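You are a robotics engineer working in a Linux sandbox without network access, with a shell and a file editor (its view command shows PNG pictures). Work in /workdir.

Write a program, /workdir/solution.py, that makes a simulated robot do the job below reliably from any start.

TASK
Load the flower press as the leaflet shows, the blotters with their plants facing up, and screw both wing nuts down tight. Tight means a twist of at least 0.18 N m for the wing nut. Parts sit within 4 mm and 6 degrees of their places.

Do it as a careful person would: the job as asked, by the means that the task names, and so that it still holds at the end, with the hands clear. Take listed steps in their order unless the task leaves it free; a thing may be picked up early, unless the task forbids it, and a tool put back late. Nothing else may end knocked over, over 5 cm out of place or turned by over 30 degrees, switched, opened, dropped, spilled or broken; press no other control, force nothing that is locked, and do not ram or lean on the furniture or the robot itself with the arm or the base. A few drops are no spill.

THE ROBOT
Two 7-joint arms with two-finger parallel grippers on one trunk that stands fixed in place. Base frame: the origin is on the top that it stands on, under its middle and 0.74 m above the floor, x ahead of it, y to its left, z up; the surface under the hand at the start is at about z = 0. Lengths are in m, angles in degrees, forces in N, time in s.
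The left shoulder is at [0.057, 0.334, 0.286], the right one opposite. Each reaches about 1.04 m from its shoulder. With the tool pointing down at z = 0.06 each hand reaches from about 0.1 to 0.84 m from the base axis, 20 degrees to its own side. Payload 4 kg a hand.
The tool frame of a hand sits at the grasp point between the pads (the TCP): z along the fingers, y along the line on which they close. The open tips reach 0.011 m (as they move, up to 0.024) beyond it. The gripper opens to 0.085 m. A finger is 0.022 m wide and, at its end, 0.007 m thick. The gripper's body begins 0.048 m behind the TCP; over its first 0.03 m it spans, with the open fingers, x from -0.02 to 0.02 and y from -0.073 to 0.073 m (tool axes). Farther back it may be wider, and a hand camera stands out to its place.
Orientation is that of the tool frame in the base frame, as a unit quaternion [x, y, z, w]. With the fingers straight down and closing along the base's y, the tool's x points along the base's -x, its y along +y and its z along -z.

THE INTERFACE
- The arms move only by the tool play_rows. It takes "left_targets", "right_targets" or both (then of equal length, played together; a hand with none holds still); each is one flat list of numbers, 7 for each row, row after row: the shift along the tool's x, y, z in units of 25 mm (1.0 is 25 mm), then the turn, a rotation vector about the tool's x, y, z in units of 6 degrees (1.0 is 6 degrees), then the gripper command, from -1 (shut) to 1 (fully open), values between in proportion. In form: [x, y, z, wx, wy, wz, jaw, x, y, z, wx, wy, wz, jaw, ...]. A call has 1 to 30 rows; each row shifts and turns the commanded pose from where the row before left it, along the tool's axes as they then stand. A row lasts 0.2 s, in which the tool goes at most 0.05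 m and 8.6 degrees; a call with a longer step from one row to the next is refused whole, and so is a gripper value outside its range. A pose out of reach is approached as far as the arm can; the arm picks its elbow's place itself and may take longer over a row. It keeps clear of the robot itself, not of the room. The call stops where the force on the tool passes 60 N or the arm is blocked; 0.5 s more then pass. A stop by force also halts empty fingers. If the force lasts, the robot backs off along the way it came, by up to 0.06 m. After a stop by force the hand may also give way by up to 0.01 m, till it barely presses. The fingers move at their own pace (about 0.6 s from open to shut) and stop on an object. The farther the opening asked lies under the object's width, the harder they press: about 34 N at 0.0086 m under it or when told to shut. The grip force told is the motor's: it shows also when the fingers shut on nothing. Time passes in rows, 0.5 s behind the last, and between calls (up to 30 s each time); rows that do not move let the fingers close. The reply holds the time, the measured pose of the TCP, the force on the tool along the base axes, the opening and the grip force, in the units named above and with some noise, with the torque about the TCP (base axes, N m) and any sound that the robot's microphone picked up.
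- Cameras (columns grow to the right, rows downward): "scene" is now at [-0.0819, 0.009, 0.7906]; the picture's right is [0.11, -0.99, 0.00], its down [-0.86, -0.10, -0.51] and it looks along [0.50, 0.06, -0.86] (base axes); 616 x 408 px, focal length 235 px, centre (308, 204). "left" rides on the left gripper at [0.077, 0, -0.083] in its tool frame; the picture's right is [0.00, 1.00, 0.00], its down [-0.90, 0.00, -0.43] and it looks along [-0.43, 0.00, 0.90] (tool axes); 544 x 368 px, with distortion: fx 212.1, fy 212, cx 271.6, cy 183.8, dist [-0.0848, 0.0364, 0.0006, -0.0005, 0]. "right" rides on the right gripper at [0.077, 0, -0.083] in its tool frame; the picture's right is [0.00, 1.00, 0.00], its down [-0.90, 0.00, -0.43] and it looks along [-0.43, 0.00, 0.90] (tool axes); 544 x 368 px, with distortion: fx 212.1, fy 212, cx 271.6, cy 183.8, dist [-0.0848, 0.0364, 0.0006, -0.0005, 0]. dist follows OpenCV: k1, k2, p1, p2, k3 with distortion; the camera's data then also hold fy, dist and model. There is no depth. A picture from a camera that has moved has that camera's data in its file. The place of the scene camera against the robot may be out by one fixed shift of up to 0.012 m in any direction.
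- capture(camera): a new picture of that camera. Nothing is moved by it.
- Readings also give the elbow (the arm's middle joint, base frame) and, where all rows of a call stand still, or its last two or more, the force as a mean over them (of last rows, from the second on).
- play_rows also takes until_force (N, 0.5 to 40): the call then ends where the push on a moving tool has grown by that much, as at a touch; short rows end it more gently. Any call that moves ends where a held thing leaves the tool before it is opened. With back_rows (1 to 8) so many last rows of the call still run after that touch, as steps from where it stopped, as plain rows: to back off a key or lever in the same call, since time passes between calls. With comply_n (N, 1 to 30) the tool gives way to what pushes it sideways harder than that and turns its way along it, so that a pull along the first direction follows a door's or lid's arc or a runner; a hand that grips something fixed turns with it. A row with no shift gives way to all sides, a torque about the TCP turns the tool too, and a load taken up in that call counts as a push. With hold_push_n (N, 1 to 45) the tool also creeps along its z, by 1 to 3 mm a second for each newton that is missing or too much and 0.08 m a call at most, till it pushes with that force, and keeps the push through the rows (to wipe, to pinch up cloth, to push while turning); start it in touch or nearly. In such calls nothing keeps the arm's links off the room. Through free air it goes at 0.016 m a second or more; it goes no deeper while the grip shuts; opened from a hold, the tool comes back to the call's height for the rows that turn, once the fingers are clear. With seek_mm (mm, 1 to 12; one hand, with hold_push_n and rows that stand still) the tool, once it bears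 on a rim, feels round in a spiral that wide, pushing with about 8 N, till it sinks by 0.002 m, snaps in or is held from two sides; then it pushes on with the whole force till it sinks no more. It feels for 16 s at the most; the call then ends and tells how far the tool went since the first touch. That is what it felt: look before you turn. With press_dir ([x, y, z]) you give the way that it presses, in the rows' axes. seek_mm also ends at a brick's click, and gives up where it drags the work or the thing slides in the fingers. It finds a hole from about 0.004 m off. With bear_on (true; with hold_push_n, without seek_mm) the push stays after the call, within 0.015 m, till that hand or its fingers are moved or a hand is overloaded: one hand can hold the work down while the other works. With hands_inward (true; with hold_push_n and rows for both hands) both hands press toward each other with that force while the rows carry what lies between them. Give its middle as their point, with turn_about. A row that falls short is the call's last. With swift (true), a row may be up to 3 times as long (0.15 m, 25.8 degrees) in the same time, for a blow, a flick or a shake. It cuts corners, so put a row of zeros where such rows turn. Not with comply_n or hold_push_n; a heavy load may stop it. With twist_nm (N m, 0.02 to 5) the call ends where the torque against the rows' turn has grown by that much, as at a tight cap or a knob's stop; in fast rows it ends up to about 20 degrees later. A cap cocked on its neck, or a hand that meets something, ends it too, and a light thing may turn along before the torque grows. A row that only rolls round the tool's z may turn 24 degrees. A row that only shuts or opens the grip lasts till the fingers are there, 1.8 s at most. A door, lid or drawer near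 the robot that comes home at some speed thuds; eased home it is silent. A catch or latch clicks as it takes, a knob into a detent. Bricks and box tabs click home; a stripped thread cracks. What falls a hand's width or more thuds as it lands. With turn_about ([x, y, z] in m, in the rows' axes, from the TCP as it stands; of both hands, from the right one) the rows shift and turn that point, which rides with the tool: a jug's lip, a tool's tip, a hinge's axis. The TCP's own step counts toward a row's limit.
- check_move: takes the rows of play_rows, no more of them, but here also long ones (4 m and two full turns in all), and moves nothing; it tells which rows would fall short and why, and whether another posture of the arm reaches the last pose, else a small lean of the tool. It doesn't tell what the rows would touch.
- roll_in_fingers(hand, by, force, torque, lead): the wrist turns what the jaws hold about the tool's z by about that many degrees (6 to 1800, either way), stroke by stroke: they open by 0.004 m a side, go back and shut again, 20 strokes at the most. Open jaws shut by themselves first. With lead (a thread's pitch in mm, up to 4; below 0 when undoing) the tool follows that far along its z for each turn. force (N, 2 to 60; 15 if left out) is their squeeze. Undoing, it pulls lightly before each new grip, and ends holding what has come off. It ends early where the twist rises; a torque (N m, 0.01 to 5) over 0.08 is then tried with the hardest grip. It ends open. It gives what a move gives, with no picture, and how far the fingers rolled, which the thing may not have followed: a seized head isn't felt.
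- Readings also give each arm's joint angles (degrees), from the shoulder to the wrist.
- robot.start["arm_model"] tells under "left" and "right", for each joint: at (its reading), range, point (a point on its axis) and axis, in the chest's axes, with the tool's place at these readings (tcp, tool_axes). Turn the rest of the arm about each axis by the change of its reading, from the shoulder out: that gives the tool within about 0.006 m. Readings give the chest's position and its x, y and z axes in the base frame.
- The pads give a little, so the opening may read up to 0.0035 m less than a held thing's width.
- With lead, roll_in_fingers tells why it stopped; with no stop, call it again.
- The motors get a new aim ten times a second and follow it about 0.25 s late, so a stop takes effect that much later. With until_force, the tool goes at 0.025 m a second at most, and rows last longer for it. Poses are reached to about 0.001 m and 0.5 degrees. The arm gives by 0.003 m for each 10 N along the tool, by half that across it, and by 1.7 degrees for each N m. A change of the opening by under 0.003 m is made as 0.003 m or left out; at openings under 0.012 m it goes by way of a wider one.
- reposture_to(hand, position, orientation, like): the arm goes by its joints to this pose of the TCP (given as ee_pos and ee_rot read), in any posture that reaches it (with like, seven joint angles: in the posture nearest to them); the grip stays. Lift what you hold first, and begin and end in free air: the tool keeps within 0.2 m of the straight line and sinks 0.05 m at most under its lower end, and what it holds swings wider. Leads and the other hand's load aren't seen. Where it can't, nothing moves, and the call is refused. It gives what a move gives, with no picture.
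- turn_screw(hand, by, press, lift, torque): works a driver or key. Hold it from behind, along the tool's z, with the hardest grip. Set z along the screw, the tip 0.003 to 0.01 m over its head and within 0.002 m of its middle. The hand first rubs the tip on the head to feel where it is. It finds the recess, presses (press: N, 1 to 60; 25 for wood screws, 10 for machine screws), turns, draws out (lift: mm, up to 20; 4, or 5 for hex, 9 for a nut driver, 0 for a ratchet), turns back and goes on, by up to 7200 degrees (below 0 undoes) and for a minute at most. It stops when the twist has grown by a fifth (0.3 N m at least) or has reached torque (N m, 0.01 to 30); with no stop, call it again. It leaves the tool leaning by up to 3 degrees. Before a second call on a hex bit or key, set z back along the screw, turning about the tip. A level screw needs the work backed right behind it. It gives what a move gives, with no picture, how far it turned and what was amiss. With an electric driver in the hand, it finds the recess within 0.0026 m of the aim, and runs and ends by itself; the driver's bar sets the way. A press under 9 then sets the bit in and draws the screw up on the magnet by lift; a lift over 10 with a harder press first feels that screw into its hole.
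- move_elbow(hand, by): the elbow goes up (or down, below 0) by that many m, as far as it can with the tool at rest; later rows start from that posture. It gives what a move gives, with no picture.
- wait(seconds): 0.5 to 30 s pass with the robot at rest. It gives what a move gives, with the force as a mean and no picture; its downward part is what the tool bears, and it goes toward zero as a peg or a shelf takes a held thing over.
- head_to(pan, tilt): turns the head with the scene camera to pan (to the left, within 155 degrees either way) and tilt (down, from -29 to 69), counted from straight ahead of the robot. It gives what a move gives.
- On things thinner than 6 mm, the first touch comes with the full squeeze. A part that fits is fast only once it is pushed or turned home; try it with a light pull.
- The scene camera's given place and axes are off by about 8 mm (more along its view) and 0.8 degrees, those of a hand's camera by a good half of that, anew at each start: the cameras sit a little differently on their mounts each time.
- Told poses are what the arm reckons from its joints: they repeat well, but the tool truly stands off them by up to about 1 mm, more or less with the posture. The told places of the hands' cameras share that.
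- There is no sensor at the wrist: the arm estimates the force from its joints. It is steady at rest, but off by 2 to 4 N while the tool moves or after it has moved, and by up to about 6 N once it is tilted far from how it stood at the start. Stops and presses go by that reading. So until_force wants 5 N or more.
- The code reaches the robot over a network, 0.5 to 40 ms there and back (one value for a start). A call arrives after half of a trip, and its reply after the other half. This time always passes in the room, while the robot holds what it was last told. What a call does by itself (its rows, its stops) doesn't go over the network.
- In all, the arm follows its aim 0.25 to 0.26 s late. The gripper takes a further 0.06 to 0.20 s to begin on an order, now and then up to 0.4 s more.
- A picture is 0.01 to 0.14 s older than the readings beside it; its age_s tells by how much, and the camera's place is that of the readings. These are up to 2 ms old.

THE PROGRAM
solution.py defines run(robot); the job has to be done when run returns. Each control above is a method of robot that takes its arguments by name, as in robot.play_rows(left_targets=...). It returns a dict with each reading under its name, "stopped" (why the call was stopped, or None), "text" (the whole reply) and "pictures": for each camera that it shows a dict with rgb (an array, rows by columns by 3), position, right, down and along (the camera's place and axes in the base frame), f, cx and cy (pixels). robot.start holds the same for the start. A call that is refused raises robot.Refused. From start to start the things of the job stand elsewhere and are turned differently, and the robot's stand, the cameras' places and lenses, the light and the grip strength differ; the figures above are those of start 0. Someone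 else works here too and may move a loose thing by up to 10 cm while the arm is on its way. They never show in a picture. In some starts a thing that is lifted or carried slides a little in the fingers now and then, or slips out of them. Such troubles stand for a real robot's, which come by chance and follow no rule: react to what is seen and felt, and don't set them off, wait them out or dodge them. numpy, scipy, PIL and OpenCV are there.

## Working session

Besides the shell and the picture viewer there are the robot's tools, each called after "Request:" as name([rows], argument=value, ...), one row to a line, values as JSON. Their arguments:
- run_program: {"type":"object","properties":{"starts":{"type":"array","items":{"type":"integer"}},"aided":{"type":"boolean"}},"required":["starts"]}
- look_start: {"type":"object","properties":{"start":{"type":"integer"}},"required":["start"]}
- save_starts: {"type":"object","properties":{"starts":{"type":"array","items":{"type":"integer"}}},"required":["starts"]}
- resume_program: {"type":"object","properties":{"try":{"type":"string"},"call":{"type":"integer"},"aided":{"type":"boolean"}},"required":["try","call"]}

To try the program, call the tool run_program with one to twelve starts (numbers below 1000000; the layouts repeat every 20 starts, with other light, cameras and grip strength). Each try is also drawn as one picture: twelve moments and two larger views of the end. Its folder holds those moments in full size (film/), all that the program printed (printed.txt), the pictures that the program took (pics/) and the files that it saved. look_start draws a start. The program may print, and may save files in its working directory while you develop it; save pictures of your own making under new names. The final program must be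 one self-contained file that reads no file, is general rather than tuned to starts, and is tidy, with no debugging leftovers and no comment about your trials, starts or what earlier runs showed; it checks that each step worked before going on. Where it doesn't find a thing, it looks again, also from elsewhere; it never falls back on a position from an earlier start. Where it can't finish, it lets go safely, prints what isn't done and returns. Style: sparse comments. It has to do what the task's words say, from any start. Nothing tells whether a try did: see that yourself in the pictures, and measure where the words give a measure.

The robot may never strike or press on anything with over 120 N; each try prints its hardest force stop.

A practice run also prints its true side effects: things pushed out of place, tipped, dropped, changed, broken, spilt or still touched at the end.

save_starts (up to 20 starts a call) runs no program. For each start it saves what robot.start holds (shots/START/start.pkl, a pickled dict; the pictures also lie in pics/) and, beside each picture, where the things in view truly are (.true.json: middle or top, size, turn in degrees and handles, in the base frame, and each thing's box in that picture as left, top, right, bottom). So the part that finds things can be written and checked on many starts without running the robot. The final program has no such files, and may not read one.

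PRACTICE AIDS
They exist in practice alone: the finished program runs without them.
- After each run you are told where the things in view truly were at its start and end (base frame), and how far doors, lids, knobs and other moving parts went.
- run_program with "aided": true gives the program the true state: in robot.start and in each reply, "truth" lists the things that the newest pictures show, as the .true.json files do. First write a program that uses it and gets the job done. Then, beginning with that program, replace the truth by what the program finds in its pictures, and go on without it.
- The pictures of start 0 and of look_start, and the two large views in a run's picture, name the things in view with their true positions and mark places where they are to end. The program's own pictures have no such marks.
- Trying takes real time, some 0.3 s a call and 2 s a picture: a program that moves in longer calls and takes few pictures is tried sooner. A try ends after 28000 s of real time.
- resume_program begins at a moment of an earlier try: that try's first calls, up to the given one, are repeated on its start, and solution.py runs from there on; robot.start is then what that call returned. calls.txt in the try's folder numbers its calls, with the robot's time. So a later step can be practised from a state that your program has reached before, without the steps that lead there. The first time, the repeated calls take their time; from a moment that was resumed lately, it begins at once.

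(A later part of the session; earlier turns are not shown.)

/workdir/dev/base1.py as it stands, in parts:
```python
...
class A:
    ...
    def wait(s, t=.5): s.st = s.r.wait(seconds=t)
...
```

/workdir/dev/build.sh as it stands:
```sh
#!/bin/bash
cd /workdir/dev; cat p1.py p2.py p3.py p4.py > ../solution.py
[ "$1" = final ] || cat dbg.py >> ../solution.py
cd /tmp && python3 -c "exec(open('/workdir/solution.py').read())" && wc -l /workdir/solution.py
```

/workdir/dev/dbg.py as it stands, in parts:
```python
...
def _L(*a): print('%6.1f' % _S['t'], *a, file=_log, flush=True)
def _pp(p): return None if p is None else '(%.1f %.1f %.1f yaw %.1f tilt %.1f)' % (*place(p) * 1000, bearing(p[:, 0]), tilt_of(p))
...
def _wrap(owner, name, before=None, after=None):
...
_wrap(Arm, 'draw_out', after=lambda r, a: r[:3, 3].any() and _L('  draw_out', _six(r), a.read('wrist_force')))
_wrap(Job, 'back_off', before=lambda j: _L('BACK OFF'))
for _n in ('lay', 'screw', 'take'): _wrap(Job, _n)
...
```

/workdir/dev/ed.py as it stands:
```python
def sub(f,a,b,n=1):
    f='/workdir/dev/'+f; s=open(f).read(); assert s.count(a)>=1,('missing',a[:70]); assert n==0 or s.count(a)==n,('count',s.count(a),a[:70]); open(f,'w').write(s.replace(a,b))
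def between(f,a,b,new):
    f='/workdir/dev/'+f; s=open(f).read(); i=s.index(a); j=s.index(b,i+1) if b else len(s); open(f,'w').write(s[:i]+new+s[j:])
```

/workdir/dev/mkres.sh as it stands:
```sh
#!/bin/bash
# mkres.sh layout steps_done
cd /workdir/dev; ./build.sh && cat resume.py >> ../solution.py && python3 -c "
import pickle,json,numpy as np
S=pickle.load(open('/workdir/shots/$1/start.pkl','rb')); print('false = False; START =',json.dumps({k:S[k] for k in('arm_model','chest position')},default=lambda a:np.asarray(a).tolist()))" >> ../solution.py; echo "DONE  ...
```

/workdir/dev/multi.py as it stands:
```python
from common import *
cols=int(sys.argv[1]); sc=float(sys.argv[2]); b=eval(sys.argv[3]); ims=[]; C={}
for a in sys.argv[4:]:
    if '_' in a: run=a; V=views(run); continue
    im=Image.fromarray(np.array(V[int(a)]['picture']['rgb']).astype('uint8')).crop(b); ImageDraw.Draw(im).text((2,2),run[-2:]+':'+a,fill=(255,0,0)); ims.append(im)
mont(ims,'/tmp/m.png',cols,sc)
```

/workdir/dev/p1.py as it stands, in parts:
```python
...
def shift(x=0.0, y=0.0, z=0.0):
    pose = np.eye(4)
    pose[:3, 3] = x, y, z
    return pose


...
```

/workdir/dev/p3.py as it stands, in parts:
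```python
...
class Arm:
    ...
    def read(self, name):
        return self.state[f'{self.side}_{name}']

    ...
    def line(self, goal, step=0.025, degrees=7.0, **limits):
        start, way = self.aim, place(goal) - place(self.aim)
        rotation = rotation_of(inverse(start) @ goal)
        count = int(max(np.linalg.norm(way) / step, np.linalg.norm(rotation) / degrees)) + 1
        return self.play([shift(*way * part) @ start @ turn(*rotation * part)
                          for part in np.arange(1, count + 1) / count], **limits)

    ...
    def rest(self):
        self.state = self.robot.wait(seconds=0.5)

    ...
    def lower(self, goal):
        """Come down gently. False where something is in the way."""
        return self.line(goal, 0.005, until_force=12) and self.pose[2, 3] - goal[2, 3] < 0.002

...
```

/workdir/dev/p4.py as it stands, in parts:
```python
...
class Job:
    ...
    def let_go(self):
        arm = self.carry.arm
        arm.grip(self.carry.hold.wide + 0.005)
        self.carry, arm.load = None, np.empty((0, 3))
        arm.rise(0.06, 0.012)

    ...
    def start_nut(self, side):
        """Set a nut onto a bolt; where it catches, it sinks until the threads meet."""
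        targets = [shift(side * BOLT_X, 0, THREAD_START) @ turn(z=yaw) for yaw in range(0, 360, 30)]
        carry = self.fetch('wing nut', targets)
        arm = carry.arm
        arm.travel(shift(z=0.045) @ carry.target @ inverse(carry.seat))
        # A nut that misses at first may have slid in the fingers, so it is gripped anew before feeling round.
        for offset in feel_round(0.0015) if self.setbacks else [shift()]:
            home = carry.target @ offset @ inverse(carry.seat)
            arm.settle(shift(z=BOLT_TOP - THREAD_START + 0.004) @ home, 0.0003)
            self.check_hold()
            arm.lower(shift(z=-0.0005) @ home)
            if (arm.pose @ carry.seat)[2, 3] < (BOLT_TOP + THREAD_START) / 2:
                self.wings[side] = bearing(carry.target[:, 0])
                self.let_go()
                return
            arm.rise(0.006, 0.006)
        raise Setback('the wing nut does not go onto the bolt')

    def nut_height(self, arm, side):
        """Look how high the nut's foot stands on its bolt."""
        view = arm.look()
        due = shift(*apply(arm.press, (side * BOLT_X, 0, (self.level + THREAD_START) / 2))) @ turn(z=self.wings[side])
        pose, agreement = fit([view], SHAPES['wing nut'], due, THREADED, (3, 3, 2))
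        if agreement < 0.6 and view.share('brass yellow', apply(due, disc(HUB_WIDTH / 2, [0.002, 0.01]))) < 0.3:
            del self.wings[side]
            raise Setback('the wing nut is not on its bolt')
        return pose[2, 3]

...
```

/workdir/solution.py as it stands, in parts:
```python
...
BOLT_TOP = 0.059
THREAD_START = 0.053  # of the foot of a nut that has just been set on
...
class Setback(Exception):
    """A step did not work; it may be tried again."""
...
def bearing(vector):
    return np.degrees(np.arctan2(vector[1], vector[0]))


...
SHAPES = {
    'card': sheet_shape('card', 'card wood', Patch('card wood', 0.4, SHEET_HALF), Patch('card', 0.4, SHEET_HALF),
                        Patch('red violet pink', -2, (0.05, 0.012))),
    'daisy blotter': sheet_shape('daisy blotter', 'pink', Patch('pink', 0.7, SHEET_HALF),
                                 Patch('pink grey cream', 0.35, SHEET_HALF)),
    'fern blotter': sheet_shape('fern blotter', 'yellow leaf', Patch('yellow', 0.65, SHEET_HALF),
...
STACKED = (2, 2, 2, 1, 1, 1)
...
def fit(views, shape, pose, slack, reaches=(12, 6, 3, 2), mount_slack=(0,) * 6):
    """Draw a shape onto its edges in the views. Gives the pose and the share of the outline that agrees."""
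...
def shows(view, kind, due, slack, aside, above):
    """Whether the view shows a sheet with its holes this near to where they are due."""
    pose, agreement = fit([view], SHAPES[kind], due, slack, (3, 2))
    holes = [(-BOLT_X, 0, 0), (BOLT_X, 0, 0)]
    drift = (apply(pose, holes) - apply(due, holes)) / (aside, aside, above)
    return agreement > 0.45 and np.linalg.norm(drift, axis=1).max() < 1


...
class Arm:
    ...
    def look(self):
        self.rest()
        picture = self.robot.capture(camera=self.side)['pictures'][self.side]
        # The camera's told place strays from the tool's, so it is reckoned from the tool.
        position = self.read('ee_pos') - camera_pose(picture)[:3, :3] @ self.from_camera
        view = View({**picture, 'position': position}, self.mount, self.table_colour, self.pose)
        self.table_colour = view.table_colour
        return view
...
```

```bash
cd /workdir/dev; printf '\n\n' >> p3.py; ./T 043; ./L 043_start1022 'STEP|SETB' | head -14; n=$(grep -n 'STEP 1 ' ../runs/043_start1022/log.txt | cut -d: -f1); sed -n "$((n-22)),$((n+22))p" ../runs/043_start1022/log.txt | sed -E 's/ j \[[^]]*\]//; s/ +/ /g; s/the force on the tool changed by as much.*/FORCE/; s/the torque grew by.*/TWIST/' | cut -c1-200
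```

```text
043_start1022 Mz 0.34 z 45.9 | grasp- 1 lower- 1 shows- 0 locate- 21 left 1 setb 6 thud 0
043_start1023 Mz 0.55 z 45.5; Mz 1.08 z 44.8 | grasp- 0 lower- 0 shows- 0 locate- 0 left 0 setb 0 thud 0
043_start1024 Mz 0.49 z 47.1; Mz 0.2 z 45.4 | grasp- 0 lower- 0 shows- 1 locate- 0 left 0 setb 0 thud 0
043_start1025 Mz 0.52 z 46.3; Mz 0.36 z 46.9 | grasp- 0 lower- 0 shows- 0 locate- 0 left 0 setb 0 thud 0
043_start1027 Mz 0.44 z 46.3; Mz 0.64 z 45.3 | grasp- 0 lower- 0 shows- 0 locate- 0 left 2 setb 1 thud 0
043_start1030 Mz 0.65 z 45.8; Mz 0.49 z 45.4 | grasp- 0 lower- 0 shows- 0 locate- 0 left 0 setb 0 thud 0
043_start1031 Mz 0.75 z 46.5; Mz 0.37 z 47.0 | grasp- 0 lower- 0 shows- 0 locate- 0 left 0 setb 0 thud 0
043_start1032 Mz 0.44 z 46.0; Mz 0.68 z 46.5 | grasp- 0 lower- 0 shows- 3 locate- 0 left 0 setb 0 thud 0
043_start1033 Mz 0.74 z 45.3; Mz 0.57 z 46.9 | grasp- 1 lower- 0 shows- 0 locate- 0 left 0 setb 0 thud 0
043_start1035 Mz 0.83 z 47.5; Mz 0.62 z 45.7 | grasp- 0 lower- 0 shows- 0 locate- 0 left 2 setb 1 thud 0
043_start1038 Mz 0.74 z 46.7; Mz 0.67 z 45.1 | grasp- 0 lower- 0 shows- 0 locate- 0 left 0 setb 0 thud 0
043_start1039 Mz 0.48 z 46.9; Mz 0.38 z 46.7 | grasp- 0 lower- 0 shows- 0 locate- 0 left 0 setb 0 thud 0
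 0.0 STEP call 0
 96.8 STEP card call 62
 141.8 STEP daisy blotter call 107
 209.5 STEP card call 159
 291.0 STEP fern blotter call 221
 339.7 STEP card call 269
 412.5 STEP top board call 321
 461.6 STEP -1 call 369
 767.0 STEP 1 call 506
 822.7 SETBACK in screw the wing nut does not go onto the bolt
 963.6 SETBACK in screw no wing nut is to be seen within reach
1082.5 SETBACK in screw no wing nut is to be seen within reach
1291.8 SETBACK in screw no wing nut is to be seen within reach
1423.5 SETBACK in screw no wing nut is to be seen within reach
 674.5 grip 0.0440 0.0439 0.1
 683.2 grip 0.0090 0.0124 10.7
 689.6 stroke True roll -70 z 76.5 gap 0.0115 grip 9.2 M [0.45, -0.06, -0.14] F [-0.9, -2.1, -3.3]
 692.6 grip 0.0440 0.0439 0.1
 701.2 grip 0.0090 0.0124 10.2
 706.9 stroke True roll -70 z 76.2 gap 0.0115 grip 9.1 M [0.64, -0.03, -0.22] F [0.5, -3.7, -3.6]
 709.8 grip 0.0440 0.0439 0.0
 718.5 grip 0.0090 0.0124 10.7
 724.6 stroke True roll -70 z 75.8 gap 0.0115 grip 8.8 M [0.26, -0.12, -0.22] F [-1.9, -0.8, -0.8]
 727.5 grip 0.0440 0.0439 0.1
 736.2 grip 0.0090 0.0124 11.0
 741.9 stroke True roll -70 z 75.3 gap 0.0121 grip 10.0 M [0.36, -0.18, 0.02] F [-2.6, -2.1, -0.2]
 744.8 grip 0.0440 0.0445 0.0
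 753.5 grip 0.0090 0.0124 9.6
 756.4 call 498 play_rows stopped in row 8 (right hand): TWIST
 756.4 stroke False roll 76 z 75.8 gap 0.0124 grip 10.5 M [0.18, -0.12, 0.21] F [-1.1, -1.8, -1.1]
 758.9 grip 0.0090 0.0124 10.3
 761.4 call 501 play_rows stopped in row 6 (right hand): TWIST
 761.4 stroke False roll 43 z 75.4 gap 0.016 grip 18.2 M [0.32, -0.21, 0.34] F [-1.3, -2.7, -1.2]
 764.1 grip 0.0440 0.0439 0.0
 767.0 look 49 right (329.7 -61.0 124.5 yaw 87.1 lean 0.3) gap 0.0439 call 506 
 767.0 nut_height 45.9 q 0.67
 767.0 STEP 1 call 506
 779.6 choose left for (184.4 -115.5 0.0 yaw 40.7 tilt 0.0) grasp (184.4 -115.5 27.3 yaw -139.3 lean 0.0) roll -65 give roll 12 cost 0.0 Hold
 795.5 look 50 left (184.3 -116.3 72.4 yaw -139.7 lean 0.1) gap 0.0851 call 520 
 795.5 locate wing nut (177.5 -120.6 0.0 yaw 96.4 tilt 0.0) q 0.91 TRUE wing nut [0.178, -0.12, 0.009] yaw 97.0 tilt 0 z [0.0, 0.018]
 795.5 choose left for (177.5 -120.6 0.0 yaw 96.4 tilt 0.0) grasp (177.5 -120.6 27.3 yaw -83.6 lean 0.0) roll -8 give roll 12 cost 0.0 Hold
 801.0 look 51 left (177.5 -120.8 71.8 yaw -83.8 lean 0.3) gap 0.0851 call 526 
 801.0 locate wing nut (177.5 -120.5 0.0 yaw 95.4 tilt 0.0) q 0.85 TRUE wing nut [0.178, -0.12, 0.009] yaw 97.0 tilt 0 z [0.0, 0.018]
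 801.0 choose left for (177.5 -120.5 0.0 yaw 95.4 tilt 0.0) grasp (177.5 -120.5 27.3 yaw -84.6 lean 0.0) roll -9 give roll 12 cost 0.0 Hold
 805.6 look 52 left (177.4 -120.6 52.4 yaw -84.7 lean 0.2) gap 0.0245 call 533 
 807.3 lower True (177.8 -121.1 26.8 yaw -84.7 lean 0.2) miss [ 0.59 -0.18 0.5 -0.15 -0.17 0.09] F [1.7, 1.5, 3.1]
 809.2 grip 0.0000 0.0124 33.6
 810.9 grasp wing nut True q 0.80 [-0.44 -0.09 0. 0. 0. 0.56]
 821.7 call 545 play_rows stopped in row 3 (left hand): FORCE
 821.7 lower False (332.1 78.3 83.8 yaw -30.4 lean 0.3) miss [ 1.13 0.47 -4.5 0.06 -0.16 -0.04] F [-0.6, -1.7, -1.7]
 822.7 SETBACK in screw the wing nut does not go onto the bolt
 822.7 BACK OFF
 825.2 call 548 play_rows stopped in row 6 (left hand): the held thing left the tool; the commanded pose is now the measured one | left joints allow a turn about the tool's z of: [240.0, -230.0] stopp
 827.1 grip 0.0290 0.0288 0.1
 832.0 look 53 left (330.5 8.8 130.2 yaw -90.4 lean 0.2) gap 0.0851 call 554 
 832.0 spot_nuts {-1: np.float64(116.05537379895053)} (335.3 91.4 47.0 yaw 0.0 tilt 0.0) [([0.36, -0.05, 0.065], -50.0, 0), ([0.334, 0.088, 0.07], 93.0, 0)]
 832.0 choose left for (335.3 91.4 47.0 yaw 0.0 tilt 0.0) grasp (335.3 91.4 74.3 yaw 0.0 lean 0.0) roll 41 give roll 12 cost 0.0 Hold
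 837.7 look 54 left (335.6 91.3 119.2 yaw -0.2 lean 0.2) gap 0.0851 call 560 
 837.7 locate wing nut None q 0.00 
```

```bash
cd /workdir/dev; python3 - <<'E'
import glob,re
ok=[];bad=[]
for f in sorted(glob.glob('/workdir/runs/0[1234]*/log.txt')):
    held=False
    for l in open(f):
        if 'grasp wing nut True' in l: held=True
        elif 'set_down' in l or 'BACK OFF' in l or ' grip ' in l: held=False
        elif held and ' lower ' in l:
            m=[float(x) for x in re.search(r'miss \[([^\]]*)\]',l)[1].split()]
            (ok if m[2]>-2 else bad).append((f.split('/')[-2],m[2]))
print(len(ok),bad)
E
./build.sh final; cat >> ../solution.py <<'E'

def run(robot):
    def show(tag):
        r = robot.capture(camera='left'); r2 = robot.capture(camera='scene')
        print(tag, r['left_ee_pos'], r['left_finger_gap'], r['left_wrist_force'], {(t['name'][-8:], *t['centre'], t['tilt'], t['yaw']) for t in r['truth'] + r2['truth'] if t['name'] in ('wing nut', 'press top board')})
    show('stop')
    for k in range(3):
        robot.play_rows(left_targets=[0, 0, -0.08, 0, 0, 0, -1] + [0, 0, 0, 0, 0, 0, -1] * 2); show(k)
E
```

```text
88 [('023_start8', -3.49), ('043_start1022', -4.5)]
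1353 /workdir/solution.py
```

Request:
resume_program(try="043_start1022", call=545, aided=true)

```text
start 1022: the program crashed; ended at 822 s after 2 calls; force stops 0; side effects: fp nut1 is still touched; picture: runs/044_start1022/film.png
truly, at the start (base frame, m): corrugated card middle [0.229, 0.233, 0.016], turned -88.0 degrees; daisy blotter middle [0.272, -0.227, 0.016], turned -80.0 degrees; corrugated card middle [0.361, -0.212, 0.016], turned -80.0 degrees; fern blotter middle [0.319, 0.236, 0.016], turned -88.0 degrees; corrugated card middle [0.183, -0.242, 0.016], turned -80.0 degrees; press top board middle [0.39, 0.333, 0.015], turned -59.0 degrees; wing nut middle [0.087, 0.135, 0.009], turned 83.0 degrees; wing nut middle [0.178, -0.12, 0.009], turned 97.0 degrees; flower press leaflet middle [0.602, 0.01, 0.133], turned -91.0 degrees; sheet rest middle [0.319, 0.236, 0.007], turned -88.0 degrees; round mold tube middle [0.4, -0.47, 0.038], turned -90.0 degrees; six-sided mold tube middle [0.295, -0.43, 0.038], turned -98.0 degrees; sheet rest middle [0.272, -0.227, 0.007], turned -80.0 degrees; press bottom board middle [0.33, 0.01, 0.032], turned -90.0 degrees; square mold tube middle [0.305, -0.515, 0.038], turned -78.0 degrees
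truly, at the end (base frame, m): corrugated card middle [0.332, 0.009, 0.029], turned -90.0 degrees; daisy blotter middle [0.331, 0.01, 0.025], turned -91.0 degrees; corrugated card middle [0.331, 0.009, 0.022], turned -90.0 degrees; fern blotter middle [0.332, 0.009, 0.032], turned -90.0 degrees; corrugated card middle [0.332, 0.009, 0.035], turned -90.0 degrees; press top board middle [0.332, 0.009, 0.043], turned -90.0 degrees; wing nut middle [0.332, -0.061, 0.057], turned -61.0 degrees; wing nut middle [0.332, 0.079, 0.066], turned 151.0 degrees; press bottom board middle [0.331, 0.01, 0.035], turned -90.0 degrees; sheet rest middle [0.319, 0.237, 0.007], turned -88.0 degrees; flower press leaflet middle [0.602, 0.01, 0.133], turned -91.0 degrees; sheet rest middle [0.272, -0.227, 0.007], turned -80.0 degrees; wick bar middle [0.225, -0.725, 0.007], turned -87.0 degrees; square mold tube middle [0.305, -0.515, 0.038], turned -78.0 degrees; six-sided mold tube middle [0.295, -0.43, 0.038], turned -98.0 degrees
Traceback (most recent call last):
  File "solution.py", line 1359, in run
    show('stop')
    ~~~~^^^^^^^^
  File "solution.py", line 1358, in show
    print(tag, r['left_ee_pos'], r['left_finger_gap'], r['left_wrist_force'], {(t['name'][-8:], *t['centre'], t['tilt'], t['yaw']) for t in r['truth'] + r2['truth'] if t['name'] in ('wing nut', 'press top board')})
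               ~^^^^^^^^^^^^^^^
KeyError: 'left_ee_pos'
```

```bash
cd /workdir/dev; ./build.sh final; cat >> ../solution.py <<'E'

def run(robot):
    def go(x, y, z, n=1):
        robot.play_rows(left_targets=[x / 25 / n, y / 25 / n, z / 25 / n, 0, 0, 0, -1] * n); return robot.wait(seconds=0.5)
    def show(tag, r):
        c = robot.capture(camera='left')
        print(tag, r['left_ee_pos'], r['left_finger_gap'], r['left_wrist_force'], {(t['name'][-3:], *t['centre'], t['tilt']) for t in c['truth'] if t['name'] in ('wing nut', 'press top board') and t['centre'][1] > 0})
    show('above', go(0, 0, 0))
    for x, y in ((0, 5), (0, -4), (4, 0), (-4, 0), (0, 2.5), (0, -2.5), (2, 0), (-2, 0), (0, 1.2), (0, 0)):
        go(x, y, 0); r = go(0, 0, 9.5, 5); show((x, y), r)
        if r['left_ee_pos'][2] < 0.0815: break
        go(0, 0, -9.5, 2); go(-x, -y, 0)
    show('pull', go(0, 0, -4, 2))
E
```

```text
1353 /workdir/solution.py
```

Request:
resume_program(try="043_start1022", call=544, aided=true)

```text
start 1022: the program ran to its end; ended at 884 s after 74 calls; force stops 0; side effects: fp nut1 is still touched; picture: runs/045_start1022/film.png
truly, at the start (base frame, m): corrugated card middle [0.229, 0.233, 0.016], turned -88.0 degrees; daisy blotter middle [0.272, -0.227, 0.016], turned -80.0 degrees; corrugated card middle [0.361, -0.212, 0.016], turned -80.0 degrees; fern blotter middle [0.319, 0.236, 0.016], turned -88.0 degrees; corrugated card middle [0.183, -0.242, 0.016], turned -80.0 degrees; press top board middle [0.39, 0.333, 0.015], turned -59.0 degrees; wing nut middle [0.087, 0.135, 0.009], turned 83.0 degrees; wing nut middle [0.178, -0.12, 0.009], turned 97.0 degrees; flower press leaflet middle [0.602, 0.01, 0.133], turned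 -91.0 degrees; sheet rest middle [0.319, 0.236, 0.007], turned -88.0 degrees; round mold tube middle [0.4, -0.47, 0.038], turned -90.0 degrees; six-sided mold tube middle [0.295, -0.43, 0.038], turned -98.0 degrees; sheet rest middle [0.272, -0.227, 0.007], turned -80.0 degrees; press bottom board middle [0.33, 0.01, 0.032], turned -90.0 degrees; square mold tube middle [0.305, -0.515, 0.038], turned -78.0 degrees
truly, at the end (base frame, m): corrugated card middle [0.331, 0.009, 0.026], turned -90.0 degrees; daisy blotter middle [0.33, 0.01, 0.022], turned -90.0 degrees; corrugated card middle [0.33, 0.009, 0.019], turned -90.0 degrees; fern blotter middle [0.331, 0.009, 0.029], turned -90.0 degrees; corrugated card middle [0.331, 0.01, 0.033], turned -90.0 degrees; press top board middle [0.331, 0.01, 0.041], turned -90.0 degrees; wing nut middle [0.33, -0.06, 0.056], turned -61.0 degrees; wing nut middle [0.33, 0.081, 0.068], turned 152.0 degrees; press bottom board middle [0.33, 0.01, 0.032], turned -90.0 degrees; sheet rest middle [0.319, 0.237, 0.007], turned -88.0 degrees; flower press leaflet middle [0.602, 0.01, 0.133], turned -91.0 degrees; sheet rest middle [0.272, -0.227, 0.007], turned -80.0 degrees; wick bar middle [0.225, -0.725, 0.007], turned -87.0 degrees; square mold tube middle [0.305, -0.515, 0.038], turned -78.0 degrees; six-sided mold tube middle [0.295, -0.43, 0.038], turned -98.0 degrees
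above [0.3316, 0.0794, 0.09] 0.0124 [0.7, -0.7, 2.5] {('ard', 0.331, 0.01, 0.041, 0), ('nut', 0.331, 0.08, 0.072, 0)}
(0, 5) [0.3297, 0.0748, 0.0854] 0.0124 [-1.0, 1.9, 14.2] {('ard', 0.331, 0.01, 0.041, 0), ('nut', 0.329, 0.075, 0.068, 1)}
(0, -4) [0.3346, 0.0824, 0.0853] 0.0124 [-1.7, 1.9, 13.9] {('ard', 0.331, 0.01, 0.041, 0), ('nut', 0.334, 0.083, 0.068, 1)}
(4, 0) [0.3356, 0.0775, 0.0851] 0.0124 [0.2, 1.5, 12.0] {('ard', 0.331, 0.01, 0.041, 0), ('nut', 0.335, 0.078, 0.068, 2)}
(-4, 0) [0.3291, 0.0814, 0.0854] 0.0124 [-0.8, -0.1, 12.4] {('ard', 0.331, 0.01, 0.041, 0), ('nut', 0.328, 0.082, 0.068, 1)}
(0, 2.5) [0.3311, 0.0768, 0.0852] 0.0124 [-0.7, 2.3, 12.0] {('nut', 0.331, 0.077, 0.068, 1), ('ard', 0.331, 0.009, 0.041, 0)}
(0, -2.5) [0.334, 0.0811, 0.0853] 0.0124 [-0.7, 2.0, 11.8] {('ard', 0.331, 0.009, 0.041, 0), ('nut', 0.333, 0.082, 0.068, 1)}
(2, 0) [0.3341, 0.0786, 0.0851] 0.0124 [-0.9, 2.0, 12.1] {('nut', 0.334, 0.079, 0.068, 2), ('ard', 0.331, 0.009, 0.041, 0)}
(-2, 0) [0.3302, 0.0803, 0.0813] 0.0124 [2.0, -0.4, 3.1] {('ard', 0.331, 0.01, 0.041, 0), ('nut', 0.33, 0.081, 0.064, 1)}
pull [0.3301, 0.0804, 0.0852] 0.0124 [2.1, 0.6, 1.3] {('ard', 0.331, 0.01, 0.041, 0), ('nut', 0.33, 0.081, 0.068, 1)}
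```

```bash
cd /workdir/dev; python3 - <<'E'
from ed import *
sub('p4.py',"            arm.lower(shift(z=-0.0005) @ home)\n","            arm.line(shift(z=-0.0005) @ home, 0.002)  # on a miss the arm's give keeps the push light\n            arm.rest()\n")
sub('dbg.py',"_wrap(Job, 'back_off'","_wrap(Job, 'let_go', before=lambda j: j.carry.kind == 'wing nut' and _L('  nut_release', _pp(j.carry.arm.pose @ j.carry.seat), 'due', _pp(j.carry.target), j.carry.arm.read('wrist_force')))\n_wrap(Job, 'back_off'")
E
./build.sh; ./L 043_start1024 'stroke' | tail -6; ./L 043_start1032 'shows False|reseat' | cut -c1-150; ./L 043_start1024 'shows False'
```

```text
1418 /workdir/solution.py
 903.2 stroke True roll -71 z 75.3 gap 0.0115 grip 10.7 M [0.09, -0.01, -0.1] F [-4.2, -5.3, -0.1]
 921.0 stroke True roll -71 z 74.6 gap 0.0115 grip 11.3 M [0.05, -0.16, -0.1] F [-3.6, -4.5, -0.8]
 939.5 stroke True roll -70 z 74.9 gap 0.0127 grip 13.7 M [0.26, 0.06, 0.19] F [-3.7, -3.3, 0.1]
 952.4 stroke False roll 106 z 74.2 gap 0.012 grip 12.9 M [0.14, -0.03, 0.11] F [-0.1, -3.1, 0.1]
 957.5 stroke False roll 75 z 74.6 gap 0.0125 grip 14.1 M [0.18, -0.05, 0.27] F [-1.0, -2.8, 0.4]
 961.3 stroke False roll 58 z 74.5 gap 0.0145 grip 17.0 M [0.04, 0.06, 0.2] F [-0.3, -0.5, 0.5]
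 116.7 reseat [-0.33 -0.08 0.12 0.29 0.08 0.12] TRUE card [0.386, -0.268, 0.108] yaw -102.0 tilt 0 z [0.106, 0.11]
 131.9 shows False q 0.67 [-0.21 -0.01 -5.34 -0.03 0.29 0.16]
 135.8 reseat [ 0.2 -0.2 -4.78 -0.17 0. 0.06] TRUE card [0.33, 0.01, 0.103] yaw -90.0 tilt 0 z [0.1, 0.105]
 183.8 reseat [-0.71 -0.04 -0.89 -0.07 0.43 -0.02] TRUE daisy blotter [0.298, -0.251, 0.107] yaw -102.0 tilt 0 z [0.106, 0.109]
 248.0 reseat [ 0.3 0.03 0.13 -0.03 0.14 -0.12] TRUE card [0.211, -0.233, 0.107] yaw -102.0 tilt 0 z [0.105, 0.109]
 254.8 shows False q 0.74 [ 1.05 0.06 1.67 -0.04 1.49 -0.02]
 257.1 reseat [ 0.21 -0. -0.08 -0.13 0.06 0.03] TRUE card [0.33, 0.01, 0.107] yaw -90.0 tilt 0 z [0.105, 0.109]
 301.8 reseat [ 0.28 -0.11 -0.35 -0.31 0.33 0.02] TRUE fern blotter [0.33, 0.29, 0.108] yaw -98.0 tilt 0 z [0.106, 0.109]
 309.5 shows False q 0.66 [ 0.14 -0.78 -0.54 0.12 2.22 0.68]
 311.8 reseat [ 0.04 0.27 -4.19 0.16 -0.74 -0.13] TRUE fern blotter [0.33, 0.01, 0.104] yaw 90.0 tilt 1 z [0.101, 0.107]
 369.8 reseat [-0. -0.07 -0.05 0.09 0.13 0.12] TRUE card [0.24, 0.301, 0.108] yaw -97.0 tilt 0 z [0.106, 0.11]
 415.6 reseat [ 0.26 -0.17 -1.2 -0.07 0.61 0.06] TRUE board [0.169, 0.036, 0.102] yaw -130.0 tilt 0 z [0.096, 0.108]
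 254.4 shows False q 0.91 [ 1.48 -0.03 -0.53 -0.16 -1.83 -0.43]
```

```bash
cd /workdir/dev; python3 - <<'E'
from ed import *
between('p4.py',"            arm.rest()\n            if (arm.pose @ carry.seat)[2, 3] <","    def nut_height",'''            if self.has_caught():
                self.wings[side] = bearing(carry.target[:, 0])
                self.let_go()
                return
        raise Setback('the wing nut does not go onto the bolt')

    def has_caught(self):
        """Whether the held nut has sunk onto its bolt, or else takes the press along at a short pull."""
        arm = self.carry.arm
        arm.rest()
        down = arm.pose
        if (down @ self.carry.seat)[2, 3] < (BOLT_TOP + THREAD_START) / 2:
            return True
        board, _ = fit([arm.look()], SHAPES['top board'], arm.press @ shift(z=self.level), STACKED, (3, 2))
        arm.line(shift(z=0.006) @ down, 0.002)
        if shows(arm.look(), 'top board', board, STACKED, 0.0015, 0.002):
            return False
        arm.line(down, 0.002)
        return True

''')
sub('dbg.py',"_wrap(Job, 'back_off'","_wrap(Job, 'has_caught', after=lambda r, j: _L('  has_caught', r, [(t['centre'], t['tilt']) for t in _S['truth'] if t['name'] == 'press top board']))\n_wrap(Job, 'back_off'")
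E
cat > slide.py <<'E'

# first try at each nut: a miss; afterwards: a nut that sits 4.5 mm lower in the fingers than reckoned
_f0 = Job.fetch
def _fetch(j, k, t):
    c = _f0(j, k, t)
    if j.setbacks == 0: c.target = c.target @ shift(0.003, 0.0035); _L('CHAOS miss')
    else: c.seat = c.seat @ shift(z=0.0048); _L('CHAOS slide')
    return c
Job.fetch = _fetch
E
./mkres.sh 2 6; cat slide.py >> ../solution.py; grep -h 'STEP -1' ../runs/043_start10{35,33,38}/log.txt
```

```text
1431 /workdir/solution.py
 415.9 STEP -1 call 345
 454.4 STEP -1 call 368
 469.3 STEP -1 call 371
```

Request:
resume_program(try="043_start1022", call=369, aided=true)

```text
start 1022: the program ran to its end; ended at 905 s after 374 calls; force stops 1, the hardest at 62 N; side effects: none; picture: runs/046_start1022/film.png
truly, at the start (base frame, m): corrugated card middle [0.229, 0.233, 0.016], turned -88.0 degrees; daisy blotter middle [0.272, -0.227, 0.016], turned -80.0 degrees; corrugated card middle [0.361, -0.212, 0.016], turned -80.0 degrees; fern blotter middle [0.319, 0.236, 0.016], turned -88.0 degrees; corrugated card middle [0.183, -0.242, 0.016], turned -80.0 degrees; press top board middle [0.39, 0.333, 0.015], turned -59.0 degrees; wing nut middle [0.087, 0.135, 0.009], turned 83.0 degrees; wing nut middle [0.178, -0.12, 0.009], turned 97.0 degrees; flower press leaflet middle [0.602, 0.01, 0.133], turned -91.0 degrees; sheet rest middle [0.319, 0.236, 0.007], turned -88.0 degrees; round mold tube middle [0.4, -0.47, 0.038], turned -90.0 degrees; six-sided mold tube middle [0.295, -0.43, 0.038], turned -98.0 degrees; sheet rest middle [0.272, -0.227, 0.007], turned -80.0 degrees; press bottom board middle [0.33, 0.01, 0.032], turned -90.0 degrees; square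 mold tube middle [0.305, -0.515, 0.038], turned -78.0 degrees
truly, at the end (base frame, m): corrugated card middle [0.331, 0.007, 0.03], turned -90.0 degrees; daisy blotter middle [0.33, 0.008, 0.027], turned -90.0 degrees; corrugated card middle [0.33, 0.007, 0.024], turned -90.0 degrees; fern blotter middle [0.331, 0.008, 0.034], turned -89.0 degrees; corrugated card middle [0.331, 0.008, 0.037], turned -90.0 degrees; press top board middle [0.331, 0.009, 0.045], turned -90.0 degrees; wing nut middle [0.33, 0.079, 0.062], turned 61.0 degrees; wing nut middle [0.33, -0.061, 0.07], turned 123.0 degrees; mast stand middle [0.1, 0.625, 0.011], turned -90.0 degrees; cabin roof middle [0.215, 0.68, 0.027], turned -90.0 degrees; purple peg doll middle [-0.03, 0.655, 0.027], turned 180.0 degrees; blue peg doll middle [-0.03, 0.735, 0.027], turned 180.0 degrees; wick bar middle [0.225, -0.725, 0.007], turned -87.0 degrees; ark leaflet middle [0.394, 0.8, 0.133], turned -90.0 degrees; square mold tube middle [0.305, -0.515, 0.038], turned -78.0 degrees; six-sided mold tube middle [0.295, -0.43, 0.038], turned -98.0 degrees
Setback: the wing nut does not go onto the bolt
Setback: the wing nut does not go onto the bolt
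The press is loaded and both wing nuts are tight.
t 905.1 calls 371 pics 39
```

```bash
cd /workdir/dev; ./L 046_start1022 'CHAOS|shows|has_caught|nut_release|SETB'
```

```text
 596.9 CHAOS miss
 617.5 shows True q 0.52 [-0.85 0.55 -0.07 -0.2 0.14 0.38]
 617.5 has_caught False [([0.331, 0.011, 0.041], 0)]
 617.5 SETBACK in screw the wing nut does not go onto the bolt
 624.3 nut_release (178.2 -120.5 1.1 yaw 95.3 tilt 0.5) due (325.6 -59.5 53.0 yaw 119.7 tilt 0.0) [-0.3, 0.4, 2.2]
 649.5 CHAOS slide
 669.9 shows True q 0.65 [ 0.59 0.78 0.33 -0.17 0.28 0.03]
 669.9 has_caught False [([0.331, 0.011, 0.044], 2)]
 687.8 shows True q 0.61 [-0.29 0.35 1.17 -0.06 0.09 0.09]
 687.8 has_caught False [([0.33, 0.011, 0.045], 3)]
 705.8 shows True q 0.80 [-0.78 -0.03 1.22 -0.06 0.09 0.07]
 705.8 has_caught False [([0.331, 0.007, 0.045], 3)]
 723.8 shows True q 0.80 [-0.27 0.26 0.87 0.13 0.19 0.08]
 723.8 has_caught False [([0.33, 0.009, 0.045], 3)]
 741.6 shows True q 0.66 [-0.19 -0.13 0.58 -0.15 0.24 -0.01]
 741.6 has_caught False [([0.331, 0.01, 0.045], 3)]
 758.6 shows False q 0.57 [ 0.11 0.21 2.2 -0.06 0.37 0.48]
 760.0 has_caught True [([0.331, 0.009, 0.045], 3)]
 760.0 nut_release (330.1 -62.0 65.0 yaw 119.5 tilt 0.5) due (330.1 -60.4 53.0 yaw 119.7 tilt 0.0) [0.5, -1.6, 3.5]
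 810.2 CHAOS miss
 828.9 shows True q 0.49 [ 0.07 0.06 0.07 0.46 0.08 -0.02]
 828.9 has_caught False [([0.331, 0.009, 0.045], 3)]
 828.9 SETBACK in screw the wing nut does not go onto the bolt
 836.3 nut_release (86.8 135.8 0.8 yaw 81.9 tilt 0.2) due (328.6 84.2 53.0 yaw 60.1 tilt 0.0) [-0.2, -2.2, -2.0]
 864.5 CHAOS slide
 885.6 shows False q 0.45 [ 0.87 0.41 0.06 0.23 0.25 -1.34]
 887.0 has_caught True [([0.331, 0.009, 0.045], 3)]
 887.0 nut_release (329.9 79.6 58.3 yaw 60.4 tilt 0.1) due (330.2 79.8 53.0 yaw 60.1 tilt 0.0) [-0.5, 0.2, -1.8]
```

```bash
cd /workdir/dev; ./S 046_start1022 612 672 | grep -E 'look|caught' | cut -c1-170; ./S 046_start1022 822 890 | grep -E 'look|caught'| cut -c1-170; n=($(grep -B3 has_caught ../runs/046_start1022/log.txt | grep ' look ' | awk '{print $3}')); echo ${n[@]}; python3 multi.py 4 1.3 '(130,60,410,340)' 046_start1022 ${n[0]} ${n[1]} ${n[2]} ${n[3]} ${n[-4]} ${n[-3]} ${n[-2]} ${n[-1]}
```

```text
 614.5 look 12 left (326.5 -60.7 85.2 yaw -60.3 lean 0.4) gap 0.0124 call 111 TRUE wing nut [0.326, -0.06, 0.068] yaw 122.0 tilt 0 z [0.059, 0.077]
 617.5 look 13 left (326.3 -61.0 90.9 yaw -60.4 lean 0.3) gap 0.0124 call 114 TRUE wing nut [0.326, -0.06, 0.073] yaw 122.0 tilt 0 z [0.064, 0.082]
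 617.5 has_caught False [([0.331, 0.011, 0.041], 0)]
 634.9 look 14 left (329.9 9.0 130.0 yaw -90.0 lean 0.2) gap 0.0851 call 126 
 639.7 look 15 left (178.3 -121.3 72.0 yaw -84.6 lean 0.1) gap 0.0851 call 132 
 644.5 look 16 left (178.3 -120.4 52.0 yaw -83.4 lean 0.1) gap 0.0239 call 139 
 667.1 look 17 left (330.2 -60.4 80.0 yaw -60.0 lean 0.2) gap 0.0124 call 160 TRUE wing nut [0.33, -0.06, 0.062] yaw 121.0 tilt 0 z [0.053, 0.071]
 669.9 look 18 left (329.8 -59.4 85.3 yaw -60.0 lean 0.4) gap 0.0124 call 163 TRUE wing nut [0.33, -0.059, 0.067] yaw 121.0 tilt 2 z [0.057, 0.076]
 669.9 has_caught False [([0.331, 0.011, 0.044], 2)]
 826.1 look 32 right (329.5 86.5 85.6 yaw 60.2 lean 0.6) gap 0.0124 call 307 TRUE wing nut [0.33, 0.086, 0.067] yaw 61.0 tilt 9 z [0.056, 0.079]
 828.9 look 33 right (329.5 86.5 91.2 yaw 60.2 lean 0.1) gap 0.0124 call 310 TRUE wing nut [0.33, 0.086, 0.073] yaw 61.0 tilt 9 z [0.062, 0.085]
 828.9 has_caught False [([0.331, 0.009, 0.045], 3)]
 847.3 look 34 right (330.3 9.9 130.0 yaw 90.0 lean 0.3) gap 0.0851 call 322 
 852.4 look 35 right (86.7 136.7 72.7 yaw 81.9 lean 0.2) gap 0.0851 call 328 
 859.4 look 36 right (87.5 134.3 52.4 yaw 82.3 lean 0.2) gap 0.0236 call 338 
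 882.7 look 37 right (330.3 80.6 80.4 yaw 60.1 lean 0.2) gap 0.0124 call 359 TRUE wing nut [0.33, 0.08, 0.062] yaw 61.0 tilt 3 z [0.052, 0.072]
 885.6 look 38 right (329.8 80.2 86.1 yaw 60.1 lean 0.1) gap 0.0124 call 362 TRUE wing nut [0.33, 0.079, 0.068] yaw 61.0 tilt 1 z [0.059, 0.077]
 887.0 has_caught True [([0.331, 0.009, 0.045], 3)]
12 13 17 18 19 20 21 22 23 24 25 26 27 28 32 33 37 38
```

View /tmp/m.png

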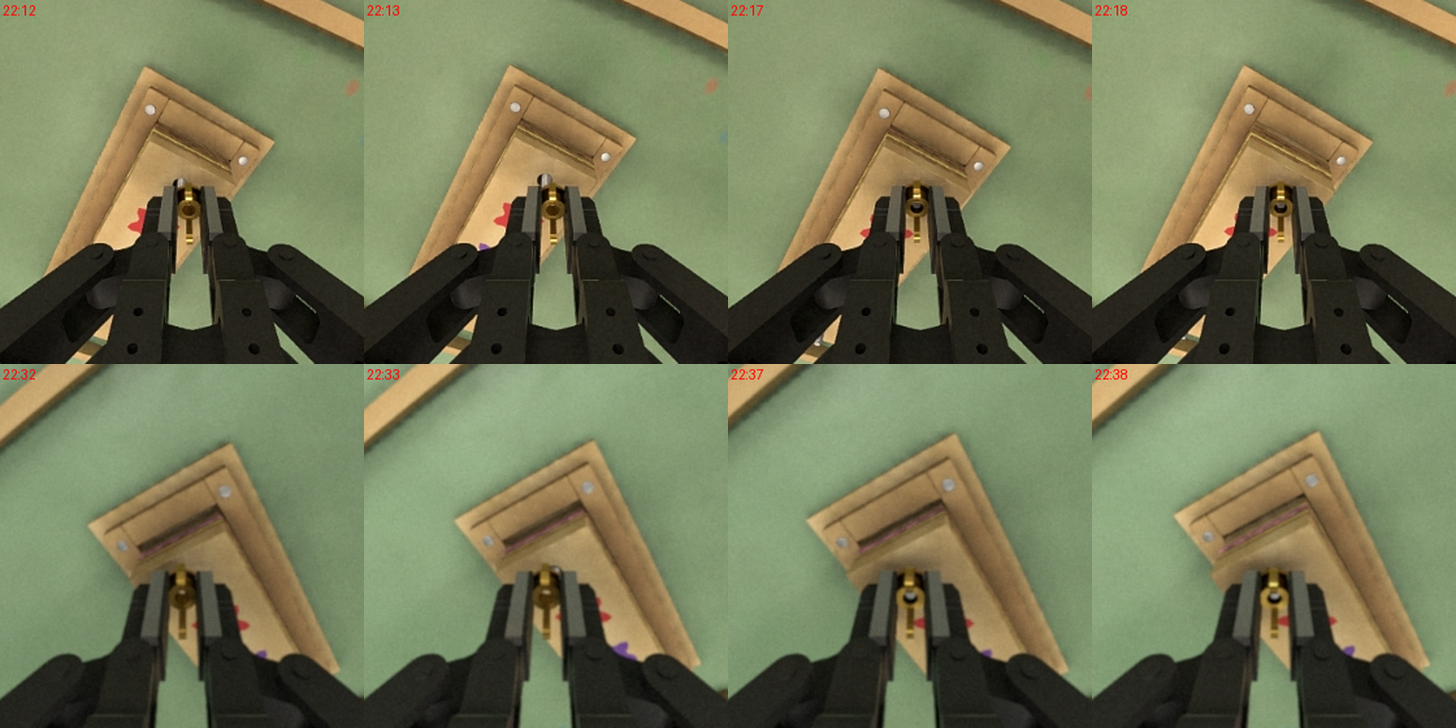

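```bash
cd /workdir/dev; ./build.sh final; cat >> ../solution.py <<'E'

def run(robot):
    def go(z, w, n=1):
        robot.play_rows(left_targets=[0, 0, z / 25 / n, 0, 0, w / 6 / n, -1] * n); return robot.wait(seconds=0.5)
    def show(tag, r):
        c = robot.capture(camera='left')
        print(tag, r['left_ee_pos'][2], r['left_wrist_force'][2], sorted((t['name'][-3:], t['centre'][2], t['tilt'], t['yaw']) for t in c['truth'] if t['name'] in ('wing nut', 'press top board') and t['centre'][1] > 0))
    total = 0
    for w in (0, 8, 12, 20, 25, 30, 45, 45):
        total += w
        go(4, 0, 2); go(0, -w, 4); show(total, go(-4, 0, 2))
E
```

```text
1366 /workdir/solution.py
```

Request:
resume_program(try="043_start1022", call=545, aided=true)

```text
start 1022: the program ran to its end; ended at 871 s after 56 calls; force stops 0; side effects: fp nut1 is still touched; picture: runs/047_start1022/film.png
truly, at the start (base frame, m): corrugated card middle [0.229, 0.233, 0.016], turned -88.0 degrees; daisy blotter middle [0.272, -0.227, 0.016], turned -80.0 degrees; corrugated card middle [0.361, -0.212, 0.016], turned -80.0 degrees; fern blotter middle [0.319, 0.236, 0.016], turned -88.0 degrees; corrugated card middle [0.183, -0.242, 0.016], turned -80.0 degrees; press top board middle [0.39, 0.333, 0.015], turned -59.0 degrees; wing nut middle [0.087, 0.135, 0.009], turned 83.0 degrees; wing nut middle [0.178, -0.12, 0.009], turned 97.0 degrees; flower press leaflet middle [0.602, 0.01, 0.133], turned -91.0 degrees; sheet rest middle [0.319, 0.236, 0.007], turned -88.0 degrees; round mold tube middle [0.4, -0.47, 0.038], turned -90.0 degrees; six-sided mold tube middle [0.295, -0.43, 0.038], turned -98.0 degrees; sheet rest middle [0.272, -0.227,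 0.007], turned -80.0 degrees; press bottom board middle [0.33, 0.01, 0.032], turned -90.0 degrees; square mold tube middle [0.305, -0.515, 0.038], turned -78.0 degrees
truly, at the end (base frame, m): corrugated card middle [0.332, 0.008, 0.026], turned -90.0 degrees; daisy blotter middle [0.331, 0.009, 0.023], turned -91.0 degrees; corrugated card middle [0.331, 0.008, 0.019], turned -90.0 degrees; fern blotter middle [0.332, 0.009, 0.03], turned -90.0 degrees; corrugated card middle [0.332, 0.009, 0.033], turned -90.0 degrees; press top board middle [0.332, 0.009, 0.041], turned -90.0 degrees; wing nut middle [0.331, -0.061, 0.056], turned -61.0 degrees; wing nut middle [0.332, 0.08, 0.066], turned -44.0 degrees; press bottom board middle [0.331, 0.009, 0.032], turned -90.0 degrees; sheet rest middle [0.319, 0.237, 0.007], turned -88.0 degrees; flower press leaflet middle [0.602, 0.01, 0.133], turned -91.0 degrees; sheet rest middle [0.272, -0.227, 0.007], turned -80.0 degrees; wick bar middle [0.225, -0.725, 0.007], turned -87.0 degrees; square mold tube middle [0.305, -0.515, 0.038], turned -78.0 degrees; six-sided mold tube middle [0.295, -0.43, 0.038], turned -98.0 degrees
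0 0.0843 -0.5 [('ard', 0.041, 0, -90.0), ('nut', 0.067, 1, 151.0)]
8 0.085 0.5 [('ard', 0.041, 0, -90.0), ('nut', 0.067, 1, 154.0)]
20 0.0845 1.2 [('ard', 0.041, 0, -90.0), ('nut', 0.067, 1, 166.0)]
40 0.085 -0.1 [('ard', 0.041, 0, -90.0), ('nut', 0.067, 1, -174.0)]
65 0.0843 0.6 [('ard', 0.041, 0, -90.0), ('nut', 0.067, 1, -149.0)]
95 0.0844 1.5 [('ard', 0.041, 0, -90.0), ('nut', 0.066, 1, -134.0)]
140 0.0841 0.2 [('ard', 0.041, 0, -90.0), ('nut', 0.066, 1, -90.0)]
185 0.084 -0.3 [('ard', 0.041, 1, -90.0), ('nut', 0.066, 1, -44.0)]
```

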